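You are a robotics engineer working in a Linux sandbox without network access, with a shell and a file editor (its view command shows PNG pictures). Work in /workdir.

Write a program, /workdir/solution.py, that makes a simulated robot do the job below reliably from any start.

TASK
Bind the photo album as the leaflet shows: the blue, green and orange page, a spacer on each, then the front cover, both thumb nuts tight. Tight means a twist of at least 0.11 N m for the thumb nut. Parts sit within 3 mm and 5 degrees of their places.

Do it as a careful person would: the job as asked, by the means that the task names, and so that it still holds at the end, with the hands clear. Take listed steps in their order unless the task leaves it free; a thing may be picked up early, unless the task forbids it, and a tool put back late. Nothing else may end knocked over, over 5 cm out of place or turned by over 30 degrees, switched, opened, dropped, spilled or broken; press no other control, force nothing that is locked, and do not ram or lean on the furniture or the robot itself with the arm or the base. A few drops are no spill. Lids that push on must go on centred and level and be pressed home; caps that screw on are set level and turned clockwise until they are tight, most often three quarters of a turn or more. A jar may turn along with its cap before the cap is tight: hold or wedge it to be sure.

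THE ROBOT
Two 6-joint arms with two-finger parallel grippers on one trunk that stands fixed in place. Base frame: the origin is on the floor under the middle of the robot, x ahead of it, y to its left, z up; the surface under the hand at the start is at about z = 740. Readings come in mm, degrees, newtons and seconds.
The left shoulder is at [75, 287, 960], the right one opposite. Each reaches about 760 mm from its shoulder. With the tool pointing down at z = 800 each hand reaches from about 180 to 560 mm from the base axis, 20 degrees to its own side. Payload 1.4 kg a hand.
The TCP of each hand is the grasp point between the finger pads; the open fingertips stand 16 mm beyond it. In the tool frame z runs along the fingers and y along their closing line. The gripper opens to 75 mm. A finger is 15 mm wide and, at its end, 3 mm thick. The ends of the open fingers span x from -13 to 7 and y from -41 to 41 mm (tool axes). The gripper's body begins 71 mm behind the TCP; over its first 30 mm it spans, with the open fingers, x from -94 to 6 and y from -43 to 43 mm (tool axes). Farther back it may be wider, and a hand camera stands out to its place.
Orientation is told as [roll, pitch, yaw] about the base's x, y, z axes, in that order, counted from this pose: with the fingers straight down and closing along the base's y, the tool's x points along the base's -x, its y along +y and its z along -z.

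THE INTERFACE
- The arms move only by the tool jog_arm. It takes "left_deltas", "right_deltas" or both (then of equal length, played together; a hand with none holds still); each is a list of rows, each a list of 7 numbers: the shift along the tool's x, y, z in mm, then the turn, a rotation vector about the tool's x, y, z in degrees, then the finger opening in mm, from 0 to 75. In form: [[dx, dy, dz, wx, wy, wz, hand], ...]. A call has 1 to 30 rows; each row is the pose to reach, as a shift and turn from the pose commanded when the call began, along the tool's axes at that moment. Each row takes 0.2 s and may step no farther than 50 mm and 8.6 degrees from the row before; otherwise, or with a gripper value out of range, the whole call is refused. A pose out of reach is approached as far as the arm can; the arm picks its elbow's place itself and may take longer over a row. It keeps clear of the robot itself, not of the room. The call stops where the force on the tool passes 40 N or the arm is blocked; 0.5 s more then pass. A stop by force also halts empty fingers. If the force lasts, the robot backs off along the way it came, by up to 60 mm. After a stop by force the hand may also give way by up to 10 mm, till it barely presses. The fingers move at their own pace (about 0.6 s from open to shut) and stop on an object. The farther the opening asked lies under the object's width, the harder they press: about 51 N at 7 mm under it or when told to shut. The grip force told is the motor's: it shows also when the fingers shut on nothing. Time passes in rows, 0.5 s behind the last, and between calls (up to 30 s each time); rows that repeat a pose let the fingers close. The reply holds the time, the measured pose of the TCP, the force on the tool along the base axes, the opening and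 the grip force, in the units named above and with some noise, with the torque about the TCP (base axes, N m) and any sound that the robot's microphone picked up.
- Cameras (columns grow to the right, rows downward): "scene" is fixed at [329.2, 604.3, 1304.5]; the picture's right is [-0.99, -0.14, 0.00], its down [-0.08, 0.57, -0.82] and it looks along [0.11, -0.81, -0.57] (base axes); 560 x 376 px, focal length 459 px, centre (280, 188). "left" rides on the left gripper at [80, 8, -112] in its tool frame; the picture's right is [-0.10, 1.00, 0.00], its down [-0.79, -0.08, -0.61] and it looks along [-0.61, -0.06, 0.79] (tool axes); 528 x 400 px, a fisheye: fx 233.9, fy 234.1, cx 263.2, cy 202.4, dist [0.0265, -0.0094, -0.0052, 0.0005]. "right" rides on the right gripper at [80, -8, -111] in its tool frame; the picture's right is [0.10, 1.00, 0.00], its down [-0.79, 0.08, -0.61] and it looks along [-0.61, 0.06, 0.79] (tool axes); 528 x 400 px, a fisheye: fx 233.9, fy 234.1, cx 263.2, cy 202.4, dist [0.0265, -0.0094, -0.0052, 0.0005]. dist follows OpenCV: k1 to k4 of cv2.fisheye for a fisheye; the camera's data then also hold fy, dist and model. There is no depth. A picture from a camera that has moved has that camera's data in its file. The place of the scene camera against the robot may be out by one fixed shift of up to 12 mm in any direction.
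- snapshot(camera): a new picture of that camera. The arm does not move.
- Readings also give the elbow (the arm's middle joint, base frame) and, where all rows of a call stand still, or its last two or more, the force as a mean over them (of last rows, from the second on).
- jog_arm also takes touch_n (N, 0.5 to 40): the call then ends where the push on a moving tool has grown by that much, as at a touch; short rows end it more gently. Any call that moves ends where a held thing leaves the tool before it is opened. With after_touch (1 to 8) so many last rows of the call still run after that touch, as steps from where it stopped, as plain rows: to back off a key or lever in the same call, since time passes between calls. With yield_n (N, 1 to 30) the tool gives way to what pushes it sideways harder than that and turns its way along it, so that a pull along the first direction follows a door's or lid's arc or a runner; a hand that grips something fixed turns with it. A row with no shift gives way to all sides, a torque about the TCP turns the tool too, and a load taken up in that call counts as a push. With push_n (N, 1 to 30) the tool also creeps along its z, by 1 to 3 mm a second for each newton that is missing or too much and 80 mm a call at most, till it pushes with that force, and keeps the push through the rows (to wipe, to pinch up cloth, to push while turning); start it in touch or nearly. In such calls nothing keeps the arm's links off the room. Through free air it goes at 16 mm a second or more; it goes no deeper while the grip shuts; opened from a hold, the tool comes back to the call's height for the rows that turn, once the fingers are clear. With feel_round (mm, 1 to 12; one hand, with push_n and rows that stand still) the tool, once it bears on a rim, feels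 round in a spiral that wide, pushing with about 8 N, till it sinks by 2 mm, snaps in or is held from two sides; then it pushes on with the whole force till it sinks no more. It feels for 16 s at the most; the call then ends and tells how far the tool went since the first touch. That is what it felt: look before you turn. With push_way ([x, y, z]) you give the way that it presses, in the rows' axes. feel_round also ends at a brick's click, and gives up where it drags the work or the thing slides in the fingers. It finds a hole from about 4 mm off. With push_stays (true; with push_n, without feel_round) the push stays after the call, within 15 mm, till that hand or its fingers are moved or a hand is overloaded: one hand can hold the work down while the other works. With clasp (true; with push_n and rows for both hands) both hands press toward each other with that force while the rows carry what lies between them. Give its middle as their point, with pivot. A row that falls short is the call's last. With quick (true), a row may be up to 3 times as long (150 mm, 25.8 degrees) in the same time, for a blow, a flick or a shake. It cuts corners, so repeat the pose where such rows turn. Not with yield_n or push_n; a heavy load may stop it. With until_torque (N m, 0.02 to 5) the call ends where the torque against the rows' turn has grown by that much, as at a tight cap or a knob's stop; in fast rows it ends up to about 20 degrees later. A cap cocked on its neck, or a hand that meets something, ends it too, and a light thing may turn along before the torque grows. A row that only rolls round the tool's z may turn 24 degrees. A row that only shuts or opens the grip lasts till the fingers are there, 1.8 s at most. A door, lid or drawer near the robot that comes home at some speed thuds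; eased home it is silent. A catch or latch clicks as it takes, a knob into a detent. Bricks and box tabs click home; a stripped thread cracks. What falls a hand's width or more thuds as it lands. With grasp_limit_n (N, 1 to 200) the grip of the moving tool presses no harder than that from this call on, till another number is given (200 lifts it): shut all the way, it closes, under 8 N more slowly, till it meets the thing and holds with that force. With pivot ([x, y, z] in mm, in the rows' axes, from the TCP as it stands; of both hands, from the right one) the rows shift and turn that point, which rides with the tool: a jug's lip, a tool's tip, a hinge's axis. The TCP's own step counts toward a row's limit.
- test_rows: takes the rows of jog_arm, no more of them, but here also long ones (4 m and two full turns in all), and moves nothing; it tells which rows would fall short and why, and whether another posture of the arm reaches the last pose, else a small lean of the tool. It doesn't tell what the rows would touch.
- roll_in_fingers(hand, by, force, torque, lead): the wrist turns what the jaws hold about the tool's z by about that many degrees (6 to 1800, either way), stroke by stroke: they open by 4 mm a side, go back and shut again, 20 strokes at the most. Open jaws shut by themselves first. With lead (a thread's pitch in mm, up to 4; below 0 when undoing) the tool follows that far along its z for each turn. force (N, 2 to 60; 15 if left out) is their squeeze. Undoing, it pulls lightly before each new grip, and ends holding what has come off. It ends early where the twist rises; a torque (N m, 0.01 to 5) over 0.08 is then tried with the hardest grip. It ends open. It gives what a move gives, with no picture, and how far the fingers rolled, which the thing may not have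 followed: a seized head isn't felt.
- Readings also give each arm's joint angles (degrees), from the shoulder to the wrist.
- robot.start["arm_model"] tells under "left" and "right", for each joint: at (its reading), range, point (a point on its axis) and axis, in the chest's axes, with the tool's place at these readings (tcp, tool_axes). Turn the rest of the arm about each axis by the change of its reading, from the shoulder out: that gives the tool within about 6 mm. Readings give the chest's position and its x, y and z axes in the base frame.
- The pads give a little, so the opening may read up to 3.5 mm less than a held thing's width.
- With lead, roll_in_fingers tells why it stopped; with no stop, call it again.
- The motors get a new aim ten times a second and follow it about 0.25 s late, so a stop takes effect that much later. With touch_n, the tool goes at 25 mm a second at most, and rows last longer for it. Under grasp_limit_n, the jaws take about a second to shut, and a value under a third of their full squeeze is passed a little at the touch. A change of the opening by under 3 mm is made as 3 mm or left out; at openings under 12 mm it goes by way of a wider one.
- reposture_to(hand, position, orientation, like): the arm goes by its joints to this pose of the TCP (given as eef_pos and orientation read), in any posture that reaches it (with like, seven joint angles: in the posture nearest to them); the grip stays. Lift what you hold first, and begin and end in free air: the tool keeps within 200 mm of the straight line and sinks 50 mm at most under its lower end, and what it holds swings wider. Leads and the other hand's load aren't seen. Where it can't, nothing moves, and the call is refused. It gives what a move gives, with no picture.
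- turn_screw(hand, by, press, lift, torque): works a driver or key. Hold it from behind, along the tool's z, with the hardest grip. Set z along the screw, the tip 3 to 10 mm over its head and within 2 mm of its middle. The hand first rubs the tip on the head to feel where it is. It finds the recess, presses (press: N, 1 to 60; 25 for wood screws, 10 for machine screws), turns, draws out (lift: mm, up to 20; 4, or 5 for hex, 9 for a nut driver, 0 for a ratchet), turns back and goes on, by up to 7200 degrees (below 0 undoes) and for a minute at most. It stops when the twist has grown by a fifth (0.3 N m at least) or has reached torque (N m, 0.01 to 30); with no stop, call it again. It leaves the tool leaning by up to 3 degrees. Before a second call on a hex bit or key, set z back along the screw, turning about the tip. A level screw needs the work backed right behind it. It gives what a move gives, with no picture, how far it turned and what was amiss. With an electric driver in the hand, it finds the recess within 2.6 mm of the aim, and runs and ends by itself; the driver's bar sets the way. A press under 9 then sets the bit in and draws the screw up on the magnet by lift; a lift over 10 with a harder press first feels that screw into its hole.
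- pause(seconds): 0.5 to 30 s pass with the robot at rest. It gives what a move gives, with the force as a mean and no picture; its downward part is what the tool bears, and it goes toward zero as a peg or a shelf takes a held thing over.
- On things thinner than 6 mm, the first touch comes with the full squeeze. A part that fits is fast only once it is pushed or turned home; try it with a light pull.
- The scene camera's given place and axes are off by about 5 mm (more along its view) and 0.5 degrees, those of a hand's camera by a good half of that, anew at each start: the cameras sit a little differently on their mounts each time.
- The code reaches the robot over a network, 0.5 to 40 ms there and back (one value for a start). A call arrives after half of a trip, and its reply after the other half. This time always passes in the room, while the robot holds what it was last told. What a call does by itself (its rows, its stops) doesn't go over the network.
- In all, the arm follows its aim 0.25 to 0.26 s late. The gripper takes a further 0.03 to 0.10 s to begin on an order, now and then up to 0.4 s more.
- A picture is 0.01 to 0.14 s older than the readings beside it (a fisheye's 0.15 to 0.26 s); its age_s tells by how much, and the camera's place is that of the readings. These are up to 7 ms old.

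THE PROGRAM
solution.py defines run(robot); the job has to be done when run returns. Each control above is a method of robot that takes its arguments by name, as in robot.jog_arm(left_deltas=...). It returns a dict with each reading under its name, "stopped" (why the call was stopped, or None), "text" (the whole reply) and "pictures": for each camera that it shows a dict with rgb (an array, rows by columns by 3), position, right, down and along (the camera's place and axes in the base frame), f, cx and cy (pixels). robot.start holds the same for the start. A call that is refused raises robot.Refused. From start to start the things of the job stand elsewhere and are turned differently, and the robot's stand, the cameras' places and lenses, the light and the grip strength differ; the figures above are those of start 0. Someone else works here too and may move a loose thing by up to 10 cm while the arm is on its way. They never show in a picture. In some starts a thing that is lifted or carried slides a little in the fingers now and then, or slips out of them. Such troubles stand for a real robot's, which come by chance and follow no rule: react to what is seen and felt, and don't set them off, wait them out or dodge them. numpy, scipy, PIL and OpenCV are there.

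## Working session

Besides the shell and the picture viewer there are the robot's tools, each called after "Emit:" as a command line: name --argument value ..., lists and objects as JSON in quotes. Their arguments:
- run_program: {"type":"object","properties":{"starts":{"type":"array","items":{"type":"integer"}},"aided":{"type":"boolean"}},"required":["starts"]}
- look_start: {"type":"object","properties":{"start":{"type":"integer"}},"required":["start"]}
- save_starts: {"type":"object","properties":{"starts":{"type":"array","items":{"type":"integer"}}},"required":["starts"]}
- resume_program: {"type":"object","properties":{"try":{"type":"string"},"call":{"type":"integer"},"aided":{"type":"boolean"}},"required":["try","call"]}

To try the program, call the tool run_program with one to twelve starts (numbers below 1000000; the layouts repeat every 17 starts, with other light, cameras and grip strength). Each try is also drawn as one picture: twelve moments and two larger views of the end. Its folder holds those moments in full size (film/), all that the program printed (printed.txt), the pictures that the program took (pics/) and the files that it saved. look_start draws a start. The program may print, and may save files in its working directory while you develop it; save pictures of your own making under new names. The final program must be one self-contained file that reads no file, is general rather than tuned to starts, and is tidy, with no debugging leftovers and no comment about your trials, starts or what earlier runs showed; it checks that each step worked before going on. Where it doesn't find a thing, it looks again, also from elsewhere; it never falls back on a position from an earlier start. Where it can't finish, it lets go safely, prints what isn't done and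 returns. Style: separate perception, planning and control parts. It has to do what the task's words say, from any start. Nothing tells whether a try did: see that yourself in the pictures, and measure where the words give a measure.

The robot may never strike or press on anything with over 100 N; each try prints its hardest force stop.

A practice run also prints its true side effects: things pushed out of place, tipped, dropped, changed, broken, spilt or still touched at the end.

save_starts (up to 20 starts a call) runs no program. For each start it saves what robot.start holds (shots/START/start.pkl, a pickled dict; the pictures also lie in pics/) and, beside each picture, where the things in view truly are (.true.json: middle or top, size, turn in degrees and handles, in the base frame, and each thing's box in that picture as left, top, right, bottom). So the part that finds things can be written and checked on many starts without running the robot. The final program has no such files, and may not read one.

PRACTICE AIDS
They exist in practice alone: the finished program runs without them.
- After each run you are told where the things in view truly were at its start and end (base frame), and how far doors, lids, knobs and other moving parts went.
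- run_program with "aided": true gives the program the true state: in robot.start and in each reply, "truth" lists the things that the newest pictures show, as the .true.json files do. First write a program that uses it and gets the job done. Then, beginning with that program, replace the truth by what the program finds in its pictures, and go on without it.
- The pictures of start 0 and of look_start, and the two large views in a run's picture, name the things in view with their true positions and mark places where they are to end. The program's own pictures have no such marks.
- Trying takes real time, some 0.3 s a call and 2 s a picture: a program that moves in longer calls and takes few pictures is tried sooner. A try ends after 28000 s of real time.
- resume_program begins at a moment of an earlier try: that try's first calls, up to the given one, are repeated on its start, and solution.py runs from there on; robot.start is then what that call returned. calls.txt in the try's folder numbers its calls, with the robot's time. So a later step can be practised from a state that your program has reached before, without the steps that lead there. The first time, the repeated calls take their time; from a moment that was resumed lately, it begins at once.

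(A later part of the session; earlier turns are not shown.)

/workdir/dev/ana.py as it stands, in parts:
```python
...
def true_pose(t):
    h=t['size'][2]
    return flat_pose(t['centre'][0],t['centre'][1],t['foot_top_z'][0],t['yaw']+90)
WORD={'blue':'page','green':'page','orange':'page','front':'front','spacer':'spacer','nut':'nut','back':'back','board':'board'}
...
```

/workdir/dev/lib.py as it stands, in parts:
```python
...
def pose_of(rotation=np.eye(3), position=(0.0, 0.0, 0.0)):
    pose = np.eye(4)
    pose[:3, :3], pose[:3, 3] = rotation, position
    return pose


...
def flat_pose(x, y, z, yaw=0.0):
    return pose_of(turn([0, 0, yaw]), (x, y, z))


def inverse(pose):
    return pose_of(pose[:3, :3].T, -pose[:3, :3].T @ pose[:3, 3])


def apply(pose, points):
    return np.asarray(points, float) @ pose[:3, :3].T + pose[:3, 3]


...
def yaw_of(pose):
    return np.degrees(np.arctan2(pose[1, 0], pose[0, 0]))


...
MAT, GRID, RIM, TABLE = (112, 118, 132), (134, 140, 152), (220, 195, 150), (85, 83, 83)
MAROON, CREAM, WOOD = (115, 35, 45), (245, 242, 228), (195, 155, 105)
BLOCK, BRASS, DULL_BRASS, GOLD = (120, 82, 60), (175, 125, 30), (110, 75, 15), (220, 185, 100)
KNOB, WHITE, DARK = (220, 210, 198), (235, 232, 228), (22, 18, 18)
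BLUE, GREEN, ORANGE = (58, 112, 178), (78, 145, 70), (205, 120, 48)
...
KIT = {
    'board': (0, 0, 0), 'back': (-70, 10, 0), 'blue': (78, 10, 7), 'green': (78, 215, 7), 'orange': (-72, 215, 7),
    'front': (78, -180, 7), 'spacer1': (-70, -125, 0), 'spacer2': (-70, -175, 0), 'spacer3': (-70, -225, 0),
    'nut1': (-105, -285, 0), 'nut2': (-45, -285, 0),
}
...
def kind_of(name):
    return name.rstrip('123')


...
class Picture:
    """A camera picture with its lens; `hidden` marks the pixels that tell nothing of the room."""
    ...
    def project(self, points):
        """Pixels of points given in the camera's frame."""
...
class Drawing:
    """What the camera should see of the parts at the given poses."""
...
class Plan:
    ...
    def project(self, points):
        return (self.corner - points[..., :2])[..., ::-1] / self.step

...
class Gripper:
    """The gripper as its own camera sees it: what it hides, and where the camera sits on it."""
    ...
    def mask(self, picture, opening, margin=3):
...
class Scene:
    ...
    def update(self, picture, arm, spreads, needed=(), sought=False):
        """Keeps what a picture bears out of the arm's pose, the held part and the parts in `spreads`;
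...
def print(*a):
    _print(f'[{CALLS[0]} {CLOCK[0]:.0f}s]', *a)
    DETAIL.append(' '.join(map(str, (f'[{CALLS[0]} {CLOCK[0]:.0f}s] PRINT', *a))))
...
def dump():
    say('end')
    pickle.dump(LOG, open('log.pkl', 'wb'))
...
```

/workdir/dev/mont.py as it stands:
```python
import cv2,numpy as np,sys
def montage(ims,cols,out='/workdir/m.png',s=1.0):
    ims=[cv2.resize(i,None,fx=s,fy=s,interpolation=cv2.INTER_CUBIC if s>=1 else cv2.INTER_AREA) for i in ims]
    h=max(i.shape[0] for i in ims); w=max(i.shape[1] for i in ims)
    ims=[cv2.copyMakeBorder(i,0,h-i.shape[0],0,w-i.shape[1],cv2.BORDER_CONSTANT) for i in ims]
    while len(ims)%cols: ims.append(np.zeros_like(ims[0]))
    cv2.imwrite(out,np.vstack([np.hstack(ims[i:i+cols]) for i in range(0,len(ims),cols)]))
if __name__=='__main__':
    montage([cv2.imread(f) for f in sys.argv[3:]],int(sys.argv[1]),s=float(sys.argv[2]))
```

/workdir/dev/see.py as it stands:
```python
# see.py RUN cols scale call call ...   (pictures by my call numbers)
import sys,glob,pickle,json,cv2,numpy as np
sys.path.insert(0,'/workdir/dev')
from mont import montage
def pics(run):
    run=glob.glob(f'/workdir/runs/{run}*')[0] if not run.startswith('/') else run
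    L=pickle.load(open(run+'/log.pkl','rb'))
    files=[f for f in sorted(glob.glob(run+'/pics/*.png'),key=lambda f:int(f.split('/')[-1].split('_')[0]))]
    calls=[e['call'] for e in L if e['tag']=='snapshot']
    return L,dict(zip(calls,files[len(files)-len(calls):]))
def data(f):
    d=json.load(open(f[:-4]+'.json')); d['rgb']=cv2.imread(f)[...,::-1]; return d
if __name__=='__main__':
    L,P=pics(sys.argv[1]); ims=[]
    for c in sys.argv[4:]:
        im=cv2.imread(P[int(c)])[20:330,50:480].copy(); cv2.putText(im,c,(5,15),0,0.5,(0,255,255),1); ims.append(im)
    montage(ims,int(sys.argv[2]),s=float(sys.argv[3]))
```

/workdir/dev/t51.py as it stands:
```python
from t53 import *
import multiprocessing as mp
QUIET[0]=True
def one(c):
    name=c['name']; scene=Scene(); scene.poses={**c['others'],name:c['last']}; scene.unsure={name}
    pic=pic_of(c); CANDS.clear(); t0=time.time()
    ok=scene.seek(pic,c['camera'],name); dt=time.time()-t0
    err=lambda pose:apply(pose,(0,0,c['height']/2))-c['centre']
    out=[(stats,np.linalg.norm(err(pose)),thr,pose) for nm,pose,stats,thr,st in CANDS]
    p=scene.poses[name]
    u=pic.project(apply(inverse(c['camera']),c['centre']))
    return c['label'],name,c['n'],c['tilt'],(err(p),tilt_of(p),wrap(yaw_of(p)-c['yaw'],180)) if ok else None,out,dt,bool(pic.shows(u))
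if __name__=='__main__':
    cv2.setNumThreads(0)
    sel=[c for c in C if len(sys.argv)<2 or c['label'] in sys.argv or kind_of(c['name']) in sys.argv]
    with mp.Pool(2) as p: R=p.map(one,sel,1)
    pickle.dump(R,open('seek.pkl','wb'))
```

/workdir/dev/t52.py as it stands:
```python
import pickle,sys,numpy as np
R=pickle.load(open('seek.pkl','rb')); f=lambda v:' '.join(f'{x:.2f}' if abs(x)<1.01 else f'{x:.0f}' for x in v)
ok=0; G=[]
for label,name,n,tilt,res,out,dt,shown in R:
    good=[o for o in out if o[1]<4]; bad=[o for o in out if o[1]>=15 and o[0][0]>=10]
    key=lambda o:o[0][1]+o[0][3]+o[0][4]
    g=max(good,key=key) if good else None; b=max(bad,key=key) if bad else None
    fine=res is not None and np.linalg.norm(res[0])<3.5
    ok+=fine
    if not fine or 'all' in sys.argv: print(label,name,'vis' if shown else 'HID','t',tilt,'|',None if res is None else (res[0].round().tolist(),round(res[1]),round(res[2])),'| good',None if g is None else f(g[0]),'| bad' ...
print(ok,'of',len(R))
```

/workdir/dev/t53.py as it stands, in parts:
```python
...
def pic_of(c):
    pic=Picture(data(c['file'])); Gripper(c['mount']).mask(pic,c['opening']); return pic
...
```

```bash
cd /workdir/dev; export OMP_NUM_THREADS=1 OPENBLAS_NUM_THREADS=1; grep 'PRINT\|DROPPED\|found\|=====' ../runs/021_start216/detail.txt | cut -c1-170 | sed -n '14,60p'; cat t65.py; cat mkdrops.py t53.py
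```

```text
[124 310s] PRINT Trying to put on spacer2: dropped on purpose
[127 314s] ===== put on spacer2
[129 316s] found spacer2 [ 407.28 -201.82  748.99] 0.73 0.01 moved [ -2.46   0.46 -56.31   0.09   0.31   0.02]
[157 379s] ===== put on orange
[189 446s] ===== put on spacer3
[202 476s] DROPPED spacer3 [403.94   1.47 829.58]
[204 478s] PRINT Trying to put on spacer3: dropped on purpose
[206 480s] ===== put on spacer3
[209 489s] found spacer3 [458.65 -30.33 746.79] -0.07 0.93 moved [ 54.7  -31.14 -82.17   0.31   0.95  -0.55]
[213 510s] PRINT Trying to put on spacer3: the board is not where it was
[216 518s] ===== put on spacer3
[223 545s] found back [406.91  -8.9  748.53] 0.13 1.17 moved [ 0.67  1.4  -0.48  1.12 -0.33 -0.44]
[238 640s] found spacer3 [ 511.15 -198.75  760.21] 90.17 0.0 moved [  50.4  -173.9    13.43    0.53   -0.9    90.16]
[241 659s] PRINT Trying to put on spacer3: spacer3 is not where it should be
[244 664s] ===== put on spacer3
[258 745s] found spacer3 [ 511.19 -192.97  760.21] 89.85 0.0 moved [ 0.03  5.78 -0.01  0.    0.   -0.31]
[261 766s] PRINT Trying to put on spacer3: spacer3 is not where it should be
[264 770s] ===== put on spacer3
[272 815s] found spacer3 [ 511.57 -221.72  760.22] 90.94 0.0 moved [  0.38 -28.75  -0.     0.     0.     1.09]
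[275 836s] PRINT Trying to put on spacer3: spacer3 is not where it should be
[278 840s] ===== put on spacer3
[284 871s] found spacer3 [ 548.22 -140.72  759.97] 0.54 0.2 moved [ 36.65  81.    -0.25   0.22  -0.02 -90.4 ]
[286 888s] PRINT Trying to put on spacer3: spacer3 is not where it should be
[290 897s] PRINT Not done: put on spacer3, put on front, put on nut1, tighten nut1, put on nut2, tighten nut2, try nut1 once more
# t65.py RUN NAME call... : strangeness and the fit at the true place
from ana import *
L,P=pics(sys.argv[1]); name=sys.argv[2]; QUIET[0]=True; ims=[]
for call in map(int,sys.argv[3:]):
    i=[k for k,e in enumerate(L) if e['tag']=='look' and e['call']==call][-1]; e=L[i]
    pic=Picture(data(P[call])); Gripper(e['mount']).mask(pic,e['opening'])
    T=next(x['reply']['truth'] for x in L[i:] if x['tag']=='jog')
    B=true_pose([t for x in L if x['tag']=='jog' for t in x['reply']['truth'] if 'board' in t['name']][0]); B[2,3]=749; M=e['poses']['board']@inverse(B)
    c=[M@true_pose(t) for t in T if WORD[kind_of(name)] in t['name']]
    others={k:v for k,v in e['poses'].items() if k!=name}
    p=max(c,key=lambda p:min(np.linalg.norm((p-o)[:3,3]) for o in others.values()))
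    s=Search(pic,e['camera'],others,name); CANDS.clear(); m=s.fitted(p,LYING)
    print(call,p[:3,3],m.score,CANDS[0][2],[np.linalg.norm((g-p)[:2,3]).round() for g in s.guesses()])
    u=pic.project(apply(inverse(e['camera'])@p,[(15,0,9),(-15,25,-9)])).astype(int); D=Drawing(pic,e['camera'],{**others,name:p})
    print([(pic.rgb[v,w],D.rgb[v,w]) for w,v in u])
    ims+=[pic.rgb[20:300,100:430,::-1].astype(np.uint8),np.uint8(np.dstack([s.strange*255]*3))[20:300,100:430],np.uint8(s.bare.rgb[20:300,100:430,::-1])]
montage(ims,3)
# dataset of search pictures: (label, name, others, last, file, mount, opening, camera, truth centre, truth yaw, truth tilt)
from ana import *
cases=[]
for run in sorted(glob.glob('/workdir/runs/01[67]*')):
    L,P=pics(run); dropped=[]
    for i,d in enumerate(L):
        if d['tag']!='drop': continue
        name=d['name']; dropped.append(name); seen=set()
        for k in range(i+1,len(L)):
            e=L[k]
            if e['tag']=='drop' or len(seen)==3 and e['call'] not in seen: break
            if e['tag']!='look' or e['stats'] or e['call'] in seen or e['room'][1]<0.4: continue
            seen.add(e['call'])
            T=next((x['reply']['truth'] for x in L[k:] if x['tag']=='jog'),None)
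            b=[t for t in T if 'board' in t['name']]
            if not b: continue
            B=true_pose(b[0]); B[2,3]=749; M=e['poses']['board']@inverse(B)
            poses={o:p for o,p in e['poses'].items() if o not in dropped}
            truths=[(t,M@true_pose(t)) for t in T if any(w in t['name'] for w in ('page','front','spacer','nut'))]
            used=set()
            for o in list(poses):
                if o in ('board','back'): continue
                c=[j for j,(t,p) in enumerate(truths) if WORD[kind_of(o)] in t['name'] and np.linalg.norm((p-poses[o])[:2,3])<8]
                if c: used.add(c[0])
                elif 'left' : 
                    u=Picture(data(P[e['call']])).project(apply(inverse(e['camera']),poses[o][:3,3]))
                    if 40<u[0]<490 and 0<u[1]<260 and kind_of(o) in ('nut','spacer'): poses.pop(o)
            rest=[j for j in range(len(truths)) if j not in used]
            mine=sorted([j for j in rest if WORD[kind_of(name)] in truths[j][0]['name']],key=lambda j:np.linalg.norm((truths[j][1]-d['pose'])[:2,3]))
            if not mine: continue
            for j in rest:
                t,p=truths[j]
                if j==mine[0]: continue
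                kind='nut' if 'nut' in t['name'] else 'spacer' if 'spacer' in t['name'] else None
                free=[o for o in KIT if kind_of(o)==kind and o not in poses and o!=name]
                if free: poses[free[0]]=p
            t,p=truths[mine[0]]
            cases.append(dict(label=f"{run.split('start')[-1]}/{e['call']}",name=name,others=poses,last=d['pose'],file=P[e['call']],mount=e['mount'],opening=e['opening'],camera=e['camera'],centre=apply(M,t['centre']),yaw=yaw_of(p),tilt=t['tilt'],height=t['size'][2],n=len(seen)-1))
pickle.dump(cases,open('drops.pkl','wb')); print(len(cases))
from ana import *
C=pickle.load(open('drops.pkl','rb'))
def pic_of(c):
    pic=Picture(data(c['file'])); Gripper(c['mount']).mask(pic,c['opening']); return pic
def novelty(picture,drawing):
    def features(rgb): return np.dstack([hues(rgb),np.log(cv2.GaussianBlur(rgb.sum(2),(0,0),0.8)+30)])
    seen,drawn=features(picture.rgb),features(drawing.rgb)
    known=(picture.hidden==0)&(drawing.ids[1::3,1::3]>0)
    seen=seen-np.median((seen-drawn)[known],axis=0)
    best=np.inf
    for dy in (-2,0,2):
        for dx in (-2,0,2):
            d=np.roll(drawn,(dy,dx),(0,1)); odd=seen-d
            far=(odd[...,:2]**2).sum(2)/(0.05+0.25*np.linalg.norm(d[...,:2],axis=2))**2+(odd[...,2]/np.where(odd[...,2]>0,0.45,0.8))**2
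            best=np.minimum(best,far)
    return (1-np.exp(-0.5*best))*(picture.hidden==0)
if __name__=='__main__':
    ims=[]
    for lab in sys.argv[1:]:
        c=next(c for c in C if c['label']==lab); pic=pic_of(c)
        N=novelty(pic,Drawing(pic,c['camera'],c['others']))
        im=np.hstack([pic.rgb[60:300,20:510,::-1],np.dstack([N[60:300,20:510]*255]*3)]).astype(np.uint8).copy(); cv2.putText(im,lab,(5,15),0,0.5,(0,255,255),1); ims.append(im)
    montage(ims,2,s=1)
```

```bash
cd /workdir/dev; export OMP_NUM_THREADS=1 OPENBLAS_NUM_THREADS=1; grep ' look ' ../runs/021_start216/detail.txt | awk -F'[][ ]' '$2>204{printf "%s ", $2}'; echo; python see.py 021_start216 3 1.0 209 226 229 232 235 247
```

```text
209 213 213 221 223 225 228 230 232 234 236 238 241 241 246 248 250 252 254 256 258 261 261 266 268 270 272 275 275 280 282 284 286 286 Traceback (most recent call last):
  File "/workdir/dev/see.py", line 16, in <module>
    im=cv2.imread(P[int(c)])[20:330,50:480].copy(); cv2.putText(im,c,(5,15),0,0.5,(0,255,255),1); ims.append(im)
                  ~^^^^^^^^
KeyError: 226
```

```bash
cd /workdir/dev; export OMP_NUM_THREADS=1 OPENBLAS_NUM_THREADS=1; python see.py 021_start216 3 1.0 209 213 221 225 228 230 232 234 246
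```

```text
(no output)
```

View /workdir/m.png

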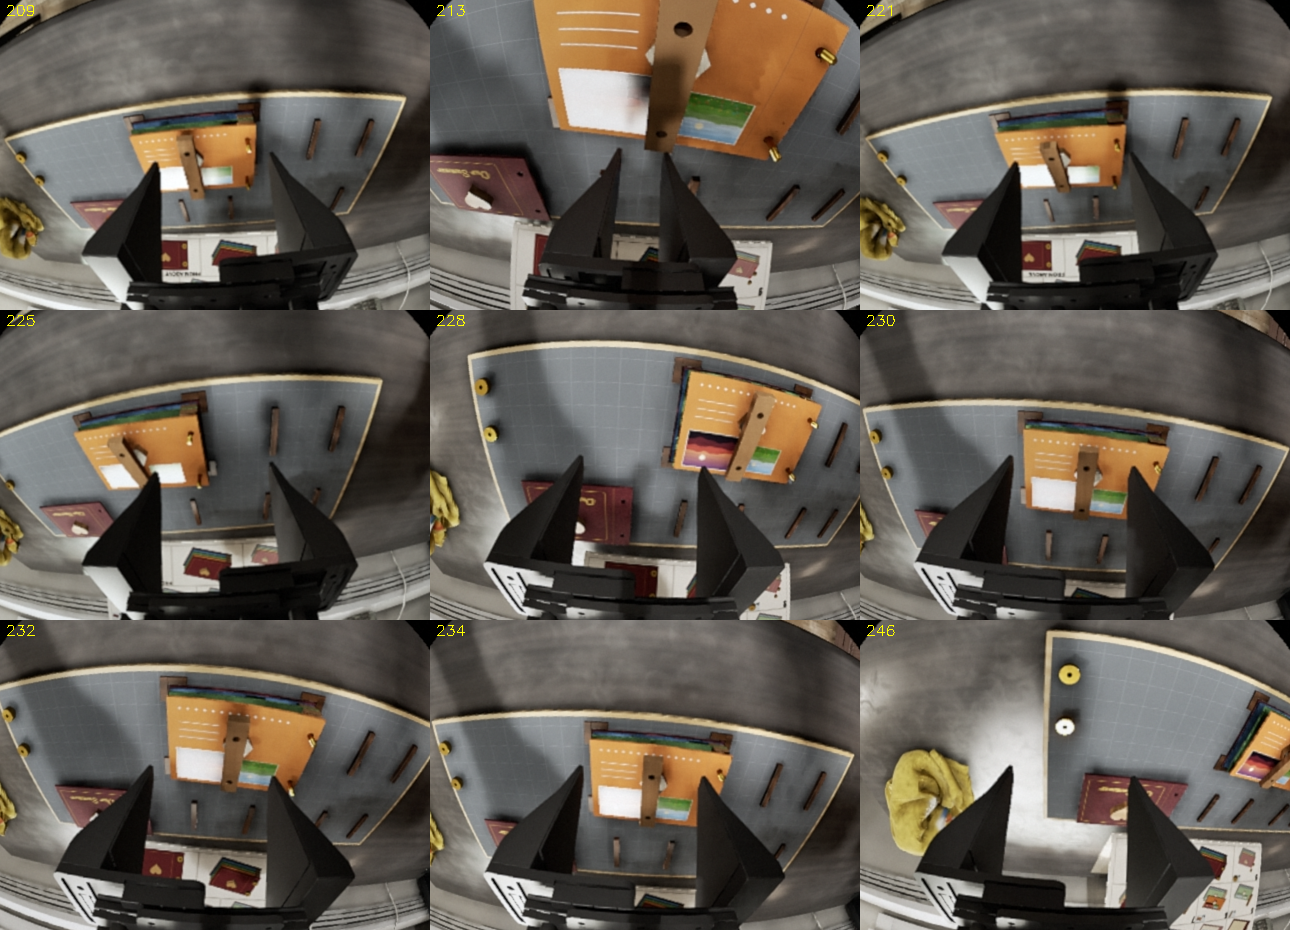

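```bash
cd /workdir/dev; export OMP_NUM_THREADS=1 OPENBLAS_NUM_THREADS=1; cat > t66.py <<'E'
# colours of the parts' top faces (white-balanced by the mat), near and far views
from ana import *
import collections, multiprocessing as mp
COL=dict(wood=WOOD,orange=ORANGE,blue=BLUE,green=GREEN,maroon=MAROON,brass=BRASS,rim=RIM,cream=CREAM,block=BLOCK,knob=KNOB,table=TABLE,woodside=tuple(np.uint8(np.multiply(WOOD,0.8))),dull=DULL_BRASS)
def one(run):
    L,P=pics(run); R=collections.defaultdict(list)
    for e in [e for e in L if e['tag']=='look' and e['room'][1]>0.5][::2]:
        pic=Picture(data(P[e['call']])); Gripper(e['mount']).mask(pic,e['opening'])
        d=Drawing(pic,e['camera'],e['poses'])
        def med(col):
            m=np.uint8((np.abs(d.rgb-col).max(2)<0.6)&(pic.hidden==0)); m=cv2.erode(m,np.ones((3,3)))>0
            return np.median(pic.rgb[m],0) if m.sum()>60 else None
        mat=med(MAT)
        if mat is None: continue
        far=e['pose'][2,3]>840
        for k,col in COL.items():
            c=med(col)
            if c is not None: R[k,far].append(c/mat*(114,118,122))
        R['mat',far].append(mat)
    return R
if __name__=='__main__':
    cv2.setNumThreads(0); R=collections.defaultdict(list)
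    for r in mp.Pool(2).map(one,sorted(glob.glob('/workdir/runs/02[12]_*')+glob.glob('/workdir/runs/015_*'))):
        for k,v in r.items(): R[k]+=v
    for k,v in sorted(R.items()): print(k,len(v),np.percentile(v,(15,50,85),axis=0).round().astype(int).tolist(),COL.get(k[0]))
E
python t66.py | cut -c8-; cat bench.py | head -40
```

```text
('block', np.False_) 1454 [[67, 45, 30], [89, 61, 43], [114, 80, 59]] (120, 82, 60)
('block', np.True_) 385 [[75, 50, 36], [92, 65, 48], [122, 94, 74]] (120, 82, 60)
('blue', np.False_) 949 [[10, 18, 29], [68, 97, 134], [106, 149, 193]] (58, 112, 178)
('blue', np.True_) 166 [[43, 64, 88], [67, 94, 129], [109, 152, 200]] (58, 112, 178)
('brass', np.False_) 569 [[46, 29, 5], [153, 119, 46], [198, 176, 99]] (175, 125, 30)
('brass', np.True_) 142 [[92, 69, 21], [155, 127, 50], [217, 174, 84]] (175, 125, 30)
('cream', np.False_) 135 [[185, 174, 155], [214, 213, 201], [294, 284, 271]] (245, 242, 228)
('cream', np.True_) 73 [[186, 183, 172], [218, 212, 201], [255, 245, 231]] (245, 242, 228)
('dull', np.False_) 825 [[39, 18, 3], [58, 37, 8], [93, 60, 18]] (110, 75, 15)
('dull', np.True_) 71 [[46, 17, 5], [64, 49, 11], [90, 64, 23]] (110, 75, 15)
('green', np.False_) 947 [[20, 30, 14], [84, 118, 72], [125, 170, 112]] (78, 145, 70)
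('green', np.True_) 169 [[47, 63, 35], [87, 122, 74], [131, 170, 110]] (78, 145, 70)
('knob', np.False_) 948 [[152, 146, 133], [210, 208, 198], [291, 287, 272]] (220, 210, 198)
('knob', np.True_) 246 [[168, 161, 144], [215, 212, 200], [289, 284, 270]] (220, 210, 198)
('maroon', np.False_) 1165 [[57, 25, 30], [91, 46, 50], [145, 103, 102]] (115, 35, 45)
('maroon', np.True_) 289 [[65, 27, 30], [93, 43, 45], [133, 77, 78]] (115, 35, 45)
('mat', np.False_) 1518 [[84, 88, 92], [115, 119, 125], [142, 145, 152]] None
('mat', np.True_) 390 [[83, 86, 91], [114, 118, 121], [142, 146, 152]] None
('orange', np.False_) 1023 [[146, 91, 46], [198, 143, 77], [255, 178, 98]] (205, 120, 48)
('orange', np.True_) 248 [[174, 116, 60], [201, 152, 84], [261, 191, 108]] (205, 120, 48)
('rim', np.False_) 1463 [[182, 172, 145], [218, 204, 171], [286, 266, 220]] (220, 195, 150)
('rim', np.True_) 388 [[185, 176, 151], [223, 210, 179], [306, 286, 244]] (220, 195, 150)
('table', np.False_) 1518 [[67, 62, 58], [100, 95, 89], [136, 129, 122]] (85, 83, 83)
('table', np.True_) 390 [[65, 61, 58], [100, 94, 90], [142, 136, 129]] (85, 83, 83)
('wood', np.False_) 958 [[114, 83, 53], [165, 131, 91], [200, 165, 119]] (195, 155, 105)
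('wood', np.True_) 235 [[157, 121, 81], [187, 155, 111], [221, 180, 133]] (195, 155, 105)
('woodside', np.False_) 961 [[21, 11, 5], [34, 19, 9], [110, 82, 54]] (np.uint8(156), np.uint8(124), np.uint8(84))
('woodside', np.True_) 115 [[18, 8, 3], [26, 14, 6], [49, 29, 15]] (np.uint8(156), np.uint8(124), np.uint8(84))
from ana import *
import lib, multiprocessing as mp
cases=pickle.load(open('bench.pkl','rb'))
def one(k):
    c=cases[k]; e=c['e']; name=e['held']; rng=np.random.default_rng(k)
    pic=Picture(data(c['file'])); Gripper(e['mount']).mask(pic,e['opening'])
    poses=dict(e['poses']); back=poses['back']=poses['board']@flat_pose(*KIT['back'])
    order=list(ALBUM); under=order[:order.index(name)]
    for n in under: poses[n]=back@flat_pose(*ALBUM[n])
    cam=nudged(e['camera'],rng.normal(size=6)*[1,1,1,.3,.3,.3]); poses[name]=cam@inverse(e['camera'])@poses[name]
    spread={'camera':CAMERA_NEAR,name:spread_for(name,GRIPPED),'back':spread_of(.6,yaw=.6)}
    for n in under: spread[n]=spread_of(.8,.3,.2,.8)
    f=Fit(pic,cam,poses,spread,Fit.MEDIUM,held=name)
    d=difference(inverse(poses['board'])@f.poses[name],c['true'])
    return np.r_[d[:3],f.support(*[n for n in f.poses if n!=name])[1],f.support(name),f.doubt('camera')[:3]],f
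def one_(k): return one(k)[0]
def bench(title,verbose=False):
    cv2.setNumThreads(0)
    with mp.Pool(2) as p: R=np.array(p.map(one_,range(len(cases))))
    groups={}
    for c,r in zip(cases,R): groups.setdefault((c['run'],*c['key']),[]).append(r)
    if verbose:
        for k,v in groups.items(): print(str(k).ljust(30),np.mean(v,0))
    out=[title.ljust(14)]
    for g,test in (('pages',lambda k:k in('blue','green','orange')),('front',lambda k:k=='front'),('spacer',lambda k:'spacer' in k),('nut',lambda k:'nut' in k)):
        m=np.array([test(c['key'][0]) and not (c['run']=='105' and c['key']==('spacer3','l',0)) for c in cases])
        out+= [g,R[m,:3].mean(0),R[m,:3].std(0)]
    print(*out,'room',R[:,3].mean().round(3))
    return R
if __name__=='__main__': bench('now',True)
```

```bash
cd /workdir/dev; export OMP_NUM_THREADS=1 OPENBLAS_NUM_THREADS=1; python - <<'E'
import pickle,glob,collections
C=pickle.load(open('drops.pkl','rb')); print(len(C),collections.Counter((c['name'].rstrip('123'),c['file'].split('/')[3][:3]) for c in C))
for run in sorted(glob.glob('/workdir/runs/01[5-9]*')+glob.glob('/workdir/runs/02*')):
    try: L=pickle.load(open(run+'/log.pkl','rb'))
    except Exception as e: print(run,'nolog'); continue
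    print(run.split('/')[-1],sum(e['tag']=='drop' for e in L),sum('left the tool' in (e.get('reply',{}).get('stopped') or '') for e in L),any('truth' in e.get('reply',{}) for e in L),end=' | ')
E
cp drops.pkl drops_old.pkl; (time python bench.py) 2>&1 | tail -5
```

```text
125 Counter({('nut', '017'): 45, ('spacer', '017'): 42, ('spacer', '016'): 9, ('green', '017'): 9, ('nut', '016'): 6, ('blue', '017'): 6, ('orange', '017'): 6, ('orange', '016'): 2})
015_start170 0 1 True | 015_start173 0 0 True | 015_start174 0 0 True | 015_start175 0 0 True | 015_start176 0 1 True | 015_start177 0 0 True | 015_start178 0 0 True | 015_start179 0 1 True | 015_start181 0 1 True | 015_start182 0 0 True | 015_start184 0 0 True | 015_start186 0 0 True | 016_start1 6 0 True | 017_start0 6 0 True | 017_start102 5 0 True | 017_start105 3 0 True | 017_start109 6 0 True | 017_start110 4 0 True | 017_start19 5 1 True | 017_start2 3 1 True | 017_start36 5 1 True | 018_start173 0 0 True | 018_start178 0 0 True | 018_start179 0 0 True | 018_start181 0 0 True | 018_start184 0 0 True | 018_start186 0 0 True | 019_start102 1 0 True | 019_start105 3 0 True | 019_start170 4 0 True | 019_start174 4 0 True | 019_start175 1 0 True | 019_start176 3 0 True | 019_start177 4 0 True | 019_start182 0 0 True | /workdir/runs/020_start0 nolog
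021_start204 3 1 True | 021_start205 3 0 True | 021_start206 3 0 True | 021_start207 3 0 True | 021_start210 3 1 True | 021_start211 3 0 True | 021_start212 3 1 True | 021_start216 3 0 True | 021_start218 3 1 True | 021_start220 3 1 True | 022_start300 0 0 False | 022_start301 0 0 False | 022_start302 0 0 False | 022_start303 0 0 False | 022_start304 0 0 False | 022_start305 0 0 False | 022_start306 0 0 False | 022_start307 0 0 False | 022_start308 0 0 False | 022_start309 0 0 False | 022_start310 0 0 False | 022_start311 0 0 False | [0 0s] now            pages [0.03 0.09 0.35] [0.26 0.41 0.46] front [0.13 0.49 0.55] [0.24 0.58 0.61] spacer [ 0.16 -0.11 -0.26] [0.41 0.34 0.43] nut [0.18 0.25 0.54] [0.51 0.38 0.6 ] room 0.647

real	0m17.969s
user	0m34.073s
sys	0m0.466s
```

```bash
cd /workdir/dev; export OMP_NUM_THREADS=1 OPENBLAS_NUM_THREADS=1; cat > mkdrops2.py <<'E'
from ana import *
cases=[]
for run in sorted(glob.glob('/workdir/runs/019*')+glob.glob('/workdir/runs/02[1-9]*')):
    try: L,P=pics(run)
    except Exception: continue
    if not any('truth' in e.get('reply',{}) for e in L): continue
    TB=[t for x in L if x['tag']=='jog' for t in x['reply']['truth'] if 'board' in t['name']][0]
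    known={}; held=None
    for i,d in enumerate(L):
        if d['tag']=='look':
            known.update(d['poses']); held=d['held'] or next((n for n in d['stats'] if n!='back'),held)
        slip=d['tag']=='jog' and 'left the tool' in (d['reply']['stopped'] or '')
        if d['tag']!='drop' and not slip: continue
        name=d.get('name',held); last=d['pose'] if not slip else pose_of(known[name][:3,:3],d['pose'][:3,3]-(0,0,15)); seen=[]
        for k in range(i+1,len(L)):
            e=L[k]
            if e['tag']=='drop' or e['tag']=='look' and e['held']: break
            if e['tag']!='look' or e['stats'] or e['call'] in seen or e['room'][1]<0.4: continue
            if len(seen)>=(8 if '216' in run else 3): break
            T=next((x['reply']['truth'] for x in L[k:] if x['tag']=='jog'),None)
            B=true_pose(TB); B[2,3]=749; M=e['poses']['board']@inverse(B)
            others={o:e['poses'].get(o,known.get(o,e['poses']['board']@flat_pose(*KIT[o]))) for o in KIT if o!=name}
            mine=[(t,M@true_pose(t)) for t in T if WORD[kind_of(name)] in t['name']]
            twins=[p for o,p in others.items() if WORD[kind_of(o)]==WORD[kind_of(name)]]
            for tw in twins:
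                j=[j for j,(t,p) in enumerate(mine) if np.linalg.norm((p-tw)[:3,3])<7]
                if j: mine.pop(j[0])
            if not mine: continue
            t,p=min(mine,key=lambda m:np.linalg.norm((m[1]-last)[:2,3]))
            seen.append(e['call'])
            cases.append(dict(label=f"{run.split('/')[-1][1:3]}{run.split('start')[-1]}/{e['call']}",name=name,others=others,last=last,file=P[e['call']],mount=e['mount'],opening=e['opening'],camera=e['camera'],centre=apply(M,t['centre']),yaw=yaw_of(p),tilt=t['tilt'],height=t['size'][2],n=len(seen)-1,truth=t))
old=[c for c in pickle.load(open('drops_old.pkl','rb'))]
pickle.dump(old+cases,open('drops.pkl','wb')); print(len(cases))
for c in cases: print(c['label'],c['name'],c['centre'].round(),round(c['yaw']),c['tilt'],end=' | ')
E
python mkdrops2.py | cut -c8-
```

```text
78Traceback (most recent call last):
  File "/workdir/dev/mkdrops2.py", line 34, in <module>
    for c in cases: print(c['label'],c['name'],c['centre'].round(),round(c['yaw']),c['tilt'],end=' | ')
                    ~~~~~^^^^^^^^^^^^^^^^^^^^^^^^^^^^^^^^^^^^^^^^^^^^^^^^^^^^^^^^^^^^^^^^^^^^^^^^^^^^^^
TypeError: print() got an unexpected keyword argument 'end'
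```

```bash
cd /workdir/dev; export OMP_NUM_THREADS=1 OPENBLAS_NUM_THREADS=1; python - <<'E'
import pickle
C=pickle.load(open('drops.pkl','rb'))[125:]
print(' | '.join(f"{c['label']} {c['name']} z{c['centre'][2]:.0f} t{c['tilt']}" for c in C))
print([c['truth'] for c in C if c['name'].startswith('nut') and c['tilt']>20][:2])
E
(time python t51.py) 2>&1 | tail -3; cp seek.pkl seek_base.pkl; python t52.py | cut -c1-170
```

```text
19102/62 spacer1 z760 t0 | 19105/61 spacer1 z760 t0 | 19105/259 front z790 t14 | 19105/299 nut1 z755 t0 | 19105/309 nut1 z836 t0 | 19170/140 spacer2 z772 t0 | 19170/188 orange z793 t33 | 19170/301 nut1 z755 t0 | 19170/307 nut1 z835 t0 | 19170/389 nut2 z799 t0 | 19170/398 nut2 z799 t0 | 19170/412 nut2 z799 t0 | 19174/37 blue z759 t0 | 19174/104 green z790 t23 | 19174/194 spacer3 z784 t0 | 19174/268 nut1 z798 t1 | 19174/274 nut1 z836 t0 | 19175/85 green z762 t0 | 19176/38 blue z761 t2 | 19176/131 spacer2 z772 t0 | 19176/200 spacer3 z784 t0 | 19177/39 blue z759 t0 | 19177/93 spacer1 z760 t0 | 19177/256 front z756 t0 | 19177/380 nut2 z755 t0 | 19177/388 nut2 z838 t0 | 21204/63 spacer1 z753 t0 | 21204/199 front z763 t0 | 21204/312 nut2 z755 t0 | 21204/318 nut2 z826 t2 | 21204/335 nut2 z804 t0 | 21205/65 spacer1 z760 t0 | 21205/207 front z763 t0 | 21205/315 nut2 z758 t90 | 21205/325 nut2 z841 t90 | 21206/36 blue z762 t3 | 21206/77 spacer1 z760 t0 | 21206/236 nut1 z799 t0 | 21206/242 nut1 z837 t1 | 21207/42 blue z762 t0 | 21207/89 spacer1 z753 t0 | 21207/187 orange z793 t33 | 21210/36 blue z762 t0 | 21210/51 blue z759 t0 | 21210/239 nut1 z755 t0 | 21210/245 nut1 z838 t0 | 21210/325 nut2 z755 t0 | 21210/331 nut2 z837 t0 | 21211/38 blue z762 t0 | 21211/74 spacer1 z753 t0 | 21211/83 spacer1 z753 t0 | 21211/385 nut2 z837 t2 | 21212/129 orange z762 t0 | 21212/172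 spacer3 z753 t0 | 21212/213 front z763 t0 | 21212/271 nut1 z755 t0 | 21212/279 nut1 z836 t0 | 21216/37 blue z762 t0 | 21216/129 spacer2 z753 t0 | 21216/209 spacer3 z793 t0 | 21216/221 spacer3 z793 t13 | 21216/223 spacer3 z793 t13 | 21216/225 spacer3 z793 t13 | 21216/228 spacer3 z793 t13 | 21216/230 spacer3 z793 t13 | 21216/232 spacer3 z793 t13 | 21216/234 spacer3 z793 t13 | 21218/164 orange z762 t0 | 21218/201 spacer3 z792 t9 | 21218/287 nut1 z755 t0 | 21218/293 nut1 z840 t0 | 21218/371 nut2 z755 t0 | 21218/377 nut2 z837 t1 | 21220/36 blue z762 t0 | 21220/51 blue z759 t0 | 21220/96 spacer1 z753 t0 | 21220/264 nut1 z755 t180 | 21220/272 nut1 z839 t179
[{'name': 'thumb nut', 'centre': [336.0, -96.0, 758.0], 'size': [20.0, 20.0, 12.0], 'yaw': -113.0, 'tilt': 90, 'foot_top_z': [745.0, 771.0]}, {'name': 'thumb nut', 'centre': [336.0, -96.0, 841.0], 'size': [20.0, 20.0, 12.0], 'yaw': -113.0, 'tilt': 90, 'foot_top_z': [828.0, 854.0]}]
Still running in the background as job /tmp/bash_jobs.1000/be60c850a0c0 (pid 8491).
```

```bash
cd /workdir/dev; tail -n +3 /tmp/bash_jobs.1000/be60c850a0c0/stdout | cut -c1-170; cat /tmp/bash_jobs.1000/be60c850a0c0/stderr | tail -5
```

```text
real	11m38.584s
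user	23m3.734s
sys	0m2.469s
1/39 nut2 vis t 0 | None | good None | bad ('34 0.39 0.95 0.62 0.59', 181) 5s
1/42 nut2 vis t 0 | None | good None | bad ('34 0.37 0.97 0.88 0.44', 238) 5s
1/45 nut2 HID t 0 | None | good None | bad ('27 0.52 0.94 0.60 0.92', 228) 5s
1/62 nut1 vis t 0 | None | good 51 0.57 0.98 0.80 0.38 | bad ('36 0.34 0.97 0.87 0.47', 220) 5s
1/65 nut1 vis t 0 | ([-71.0, -50.0, -13.0], 0, -57) | good 49 0.55 0.98 0.81 0.43 | bad ('17 0.47 0.94 0.84 0.97', 88) 5s
1/68 nut1 HID t 0 | None | good None | bad ('30 0.30 0.97 0.87 0.57', 214) 5s
1/88 spacer1 vis t 0 | None | good 65 0.49 0.94 0.76 0.76 | bad ('106 0.38 0.92 0.67 0.72', 19) 9s
1/91 spacer1 vis t 0 | ([-4.0, 5.0, 4.0], 25, 1) | good 57 0.31 0.93 0.77 0.64 | bad ('43 0.43 0.94 0.69 0.76', 15) 10s
1/108 spacer2 vis t 0 | None | good None | bad ('31 0.41 0.79 0.72 0.56', 191) 9s
1/111 spacer2 vis t 0 | None | good None | bad ('74 0.49 0.96 0.75 0.32', 323) 9s
1/114 spacer2 vis t 0 | ([-17.0, 319.0, 7.0], 0, 1) | good None | bad ('63 0.45 0.86 0.70 0.84', 167) 9s
0/53 nut1 vis t 90 | None | good None | bad ('45 0.29 0.98 0.80 1.00', 346) 4s
0/57 nut1 vis t 90 | None | good None | bad ('47 0.25 0.97 0.74 1.00', 356) 4s
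0/60 nut1 vis t 90 | None | good None | bad ('48 0.24 0.94 0.75 0.87', 256) 4s
0/83 spacer1 vis t 180 | ([-3.0, -1.0, -2.0], 6, -4) | good 33 0.83 0.94 0.85 0.67 | bad ('43 0.55 0.93 0.77 0.72', 49) 8s
0/101 spacer2 vis t 26 | None | good None | bad ('32 0.29 0.92 0.69 0.42', 50) 8s
0/104 spacer2 HID t 26 | None | good None | bad ('67 0.42 0.85 0.74 0.81', 264) 8s
102/36 nut2 vis t 0 | None | good None | bad ('36 0.33 0.97 0.83 0.96', 198) 5s
102/40 nut2 vis t 0 | None | good None | bad ('45 0.26 0.97 0.77 1.00', 411) 5s
102/43 nut2 vis t 0 | None | good None | bad ('44 0.24 0.97 0.83 0.91', 219) 5s
105/88 spacer2 HID t 0 | ([5.0, 44.0, 1.0], 0, -17) | good None | bad ('100 0.76 0.94 0.93 0.98', 45) 9s
109/62 nut1 vis t 180 | ([-4.0, 1.0, 0.0], 0, 27) | good 35 0.67 0.97 0.91 0.97 | bad ('31 0.55 0.96 0.89 0.89', 50) 4s
109/65 nut1 vis t 180 | ([-5.0, 1.0, 0.0], 0, 27) | good None | bad ('49 0.50 0.92 0.90 0.85', 58) 4s
109/68 nut1 vis t 180 | ([-3.0, 2.0, 0.0], 0, 27) | good None | bad ('38 0.52 0.92 0.88 0.94', 128) 4s
109/106 spacer2 vis t 0 | ([11.0, 1.0, 1.0], 0, 1) | good 38 0.85 0.94 0.71 0.92 | bad ('48 0.68 0.94 0.81 0.94', 16) 9s
110/89 spacer1 HID t 0 | ([2.0, -2.0, -4.0], 0, 0) | good 31 0.73 0.95 0.87 0.70 | bad ('38 0.57 0.95 0.88 0.74', 52) 8s
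110/131 orange vis t 25 | None | good None | bad ('62 0.18 0.97 0.67 0.89', 19) 9s
19/54 nut1 vis t 0 | None | good None | bad ('45 0.26 0.96 0.78 0.96', 386) 4s
19/57 nut1 vis t 0 | None | good None | bad ('35 0.33 0.98 0.90 0.70', 261) 4s
19/106 spacer2 HID t 0 | None | good None | bad ('106 0.46 0.88 0.75 0.72', 263) 7s
2/51 nut1 HID t 180 | None | good 9 0.59 0.96 0.79 0.89 | bad ('11 0.70 0.95 0.64 0.92', 182) 4s
36/87 spacer2 vis t 0 | ([6.0, -183.0, -1.0], 1, 0) | good None | bad ('95 0.53 0.93 0.86 0.81', 183) 8s
36/90 spacer2 vis t 0 | ([-97.0, 135.0, 100.0], 22, 1) | good None | bad ('33 0.58 0.95 0.75 0.63', 194) 8s
36/93 spacer2 HID t 0 | ([-24.0, 213.0, 7.0], 0, 2) | good None | bad ('106 0.53 0.92 0.84 0.79', 182) 8s
36/113 spacer3 vis t 1 | ([5.0, -181.0, -5.0], 1, -4) | good None | bad ('83 0.55 0.93 0.86 0.81', 181) 8s
36/116 spacer3 vis t 1 | ([-101.0, 137.0, 96.0], 22, -4) | good None | bad ('66 0.46 0.95 0.79 0.74', 212) 8s
36/119 spacer3 HID t 1 | None | good None | bad ('106 0.52 0.92 0.84 0.79', 180) 8s
19105/309 nut1 HID t 0 | ([-2.0, -0.0, -81.0], 0, 0) | good None | bad ('31 0.86 0.97 0.93 0.99', 81) 5s
19170/307 nut1 HID t 0 | ([0.0, 1.0, -80.0], 0, 75) | good None | bad ('30 0.75 0.98 0.96 1.00', 80) 5s
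19174/274 nut1 vis t 0 | ([27.0, -288.0, -81.0], 0, -45) | good None | bad ('22 0.71 0.97 0.56 0.80', 43) 5s
19177/388 nut2 HID t 0 | ([-1.0, 1.0, -83.0], 0, 0) | good None | bad ('28 0.71 0.98 0.96 0.99', 83) 4s
21204/318 nut2 HID t 2 | ([0.0, 1.0, -71.0], 0, -10) | good None | bad ('31 0.65 0.99 0.94 0.97', 71) 4s
21205/325 nut2 HID t 90 | ([4.0, -1.0, -86.0], 0, 23) | good None | bad ('30 0.58 0.98 0.89 0.99', 86) 4s
21206/242 nut1 vis t 1 | None | good None | bad ('22 0.45 0.95 0.58 0.83', 44) 4s
21207/187 orange vis t 33 | ([-1.0, -6.0, 6.0], 31, 1) | good None | bad ('213 0.34 0.96 0.75 0.77', 19) 9s
21210/245 nut1 HID t 0 | ([1.0, -0.0, -83.0], 0, 0) | good None | bad ('28 0.73 0.99 0.96 0.98', 83) 4s
21210/331 nut2 HID t 0 | ([-0.0, -1.0, -82.0], 0, 49) | good None | bad ('27 0.54 0.98 0.86 0.98', 82) 4s
21211/385 nut2 HID t 2 | ([-1.0, 2.0, -82.0], 0, 23) | good None | bad ('28 0.84 0.99 0.94 0.99', 82) 4s
21212/279 nut1 HID t 0 | ([1.0, -2.0, -81.0], 0, 4) | good None | bad ('26 0.77 0.98 0.95 0.99', 81) 4s
21216/209 spacer3 vis t 0 | ([55.0, -10.0, -42.0], 1, -1) | good 71 0.49 0.95 0.72 0.45 | bad ('26 0.69 0.95 0.78 0.73', 70) 7s
21216/221 spacer3 vis t 13 | None | good 104 0.17 0.94 0.60 0.37 | bad ('51 0.52 0.90 0.71 0.87', 201) 7s
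21216/223 spacer3 vis t 13 | None | good None | bad ('106 0.47 0.88 0.64 0.80', 215) 7s
21216/225 spacer3 vis t 13 | None | good 61 0.15 0.95 0.47 0.47 | bad ('106 0.45 0.87 0.58 0.84', 201) 7s
21216/228 spacer3 vis t 13 | None | good None | bad ('11 0.38 0.94 0.84 0.27', 71) 7s
21216/230 spacer3 vis t 13 | None | good None | bad ('23 0.82 0.90 0.94 0.30', 75) 7s
21216/232 spacer3 vis t 13 | None | good None | bad ('48 0.43 0.90 0.77 0.72', 156) 7s
21216/234 spacer3 vis t 13 | None | good None | bad ('71 0.44 0.96 0.81 0.39', 52) 8s
21218/293 nut1 HID t 0 | ([0.0, -0.0, -85.0], 0, -20) | good None | bad ('29 0.78 0.98 0.95 0.97', 85) 5s
21218/377 nut2 HID t 1 | ([1.0, 0.0, -82.0], 0, 39) | good None | bad ('28 0.71 0.99 0.93 0.96', 82) 5s
21220/272 nut1 HID t 179 | ([-2.0, -1.0, -84.0], 0, -84) | good None | bad ('28 0.53 0.98 0.86 0.93', 84) 5s
143 of 203
```

```bash
cd /workdir/dev; export OMP_NUM_THREADS=1 OPENBLAS_NUM_THREADS=1; python - <<'E'
import pickle
C=pickle.load(open('drops.pkl','rb')); C=[c for c in C if c['centre'][2]<815]; pickle.dump(C,open('drops.pkl','wb')); print(len(C))
E
cat > t67.py <<'E'
from t53 import *
ims=[]
for lab in sys.argv[1:]:
    c=next(c for c in C if c['label']==lab); pic=pic_of(c)
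    u=pic.project(apply(inverse(c['camera']),c['centre']))
    im=np.pad(pic.rgb[...,::-1].astype(np.uint8),((100,100),(100,100),(0,0))); x,y=np.clip(np.round(u).astype(int),0,(527,399))+100
    im=cv2.resize(im[y-50:y+50,x-60:x+60],None,fx=2,fy=2,interpolation=cv2.INTER_CUBIC); cv2.drawMarker(im,(120,100),(255,0,255),cv2.MARKER_CROSS,5)
    cv2.putText(im,f"{lab} {c['name']}",(3,13),0,0.45,(0,255,255),1); ims.append(im)
montage(ims,5,s=1)
E
python t67.py 1/39 1/62 1/88 1/108 0/53 0/57 0/83 0/101 102/36 102/40 105/88 109/62 109/106 110/131 19/54 19/106 36/87 36/113 21207/187 21205/315 21220/264 21216/221 21216/228 21216/232 21218/201
```

```text
189
```

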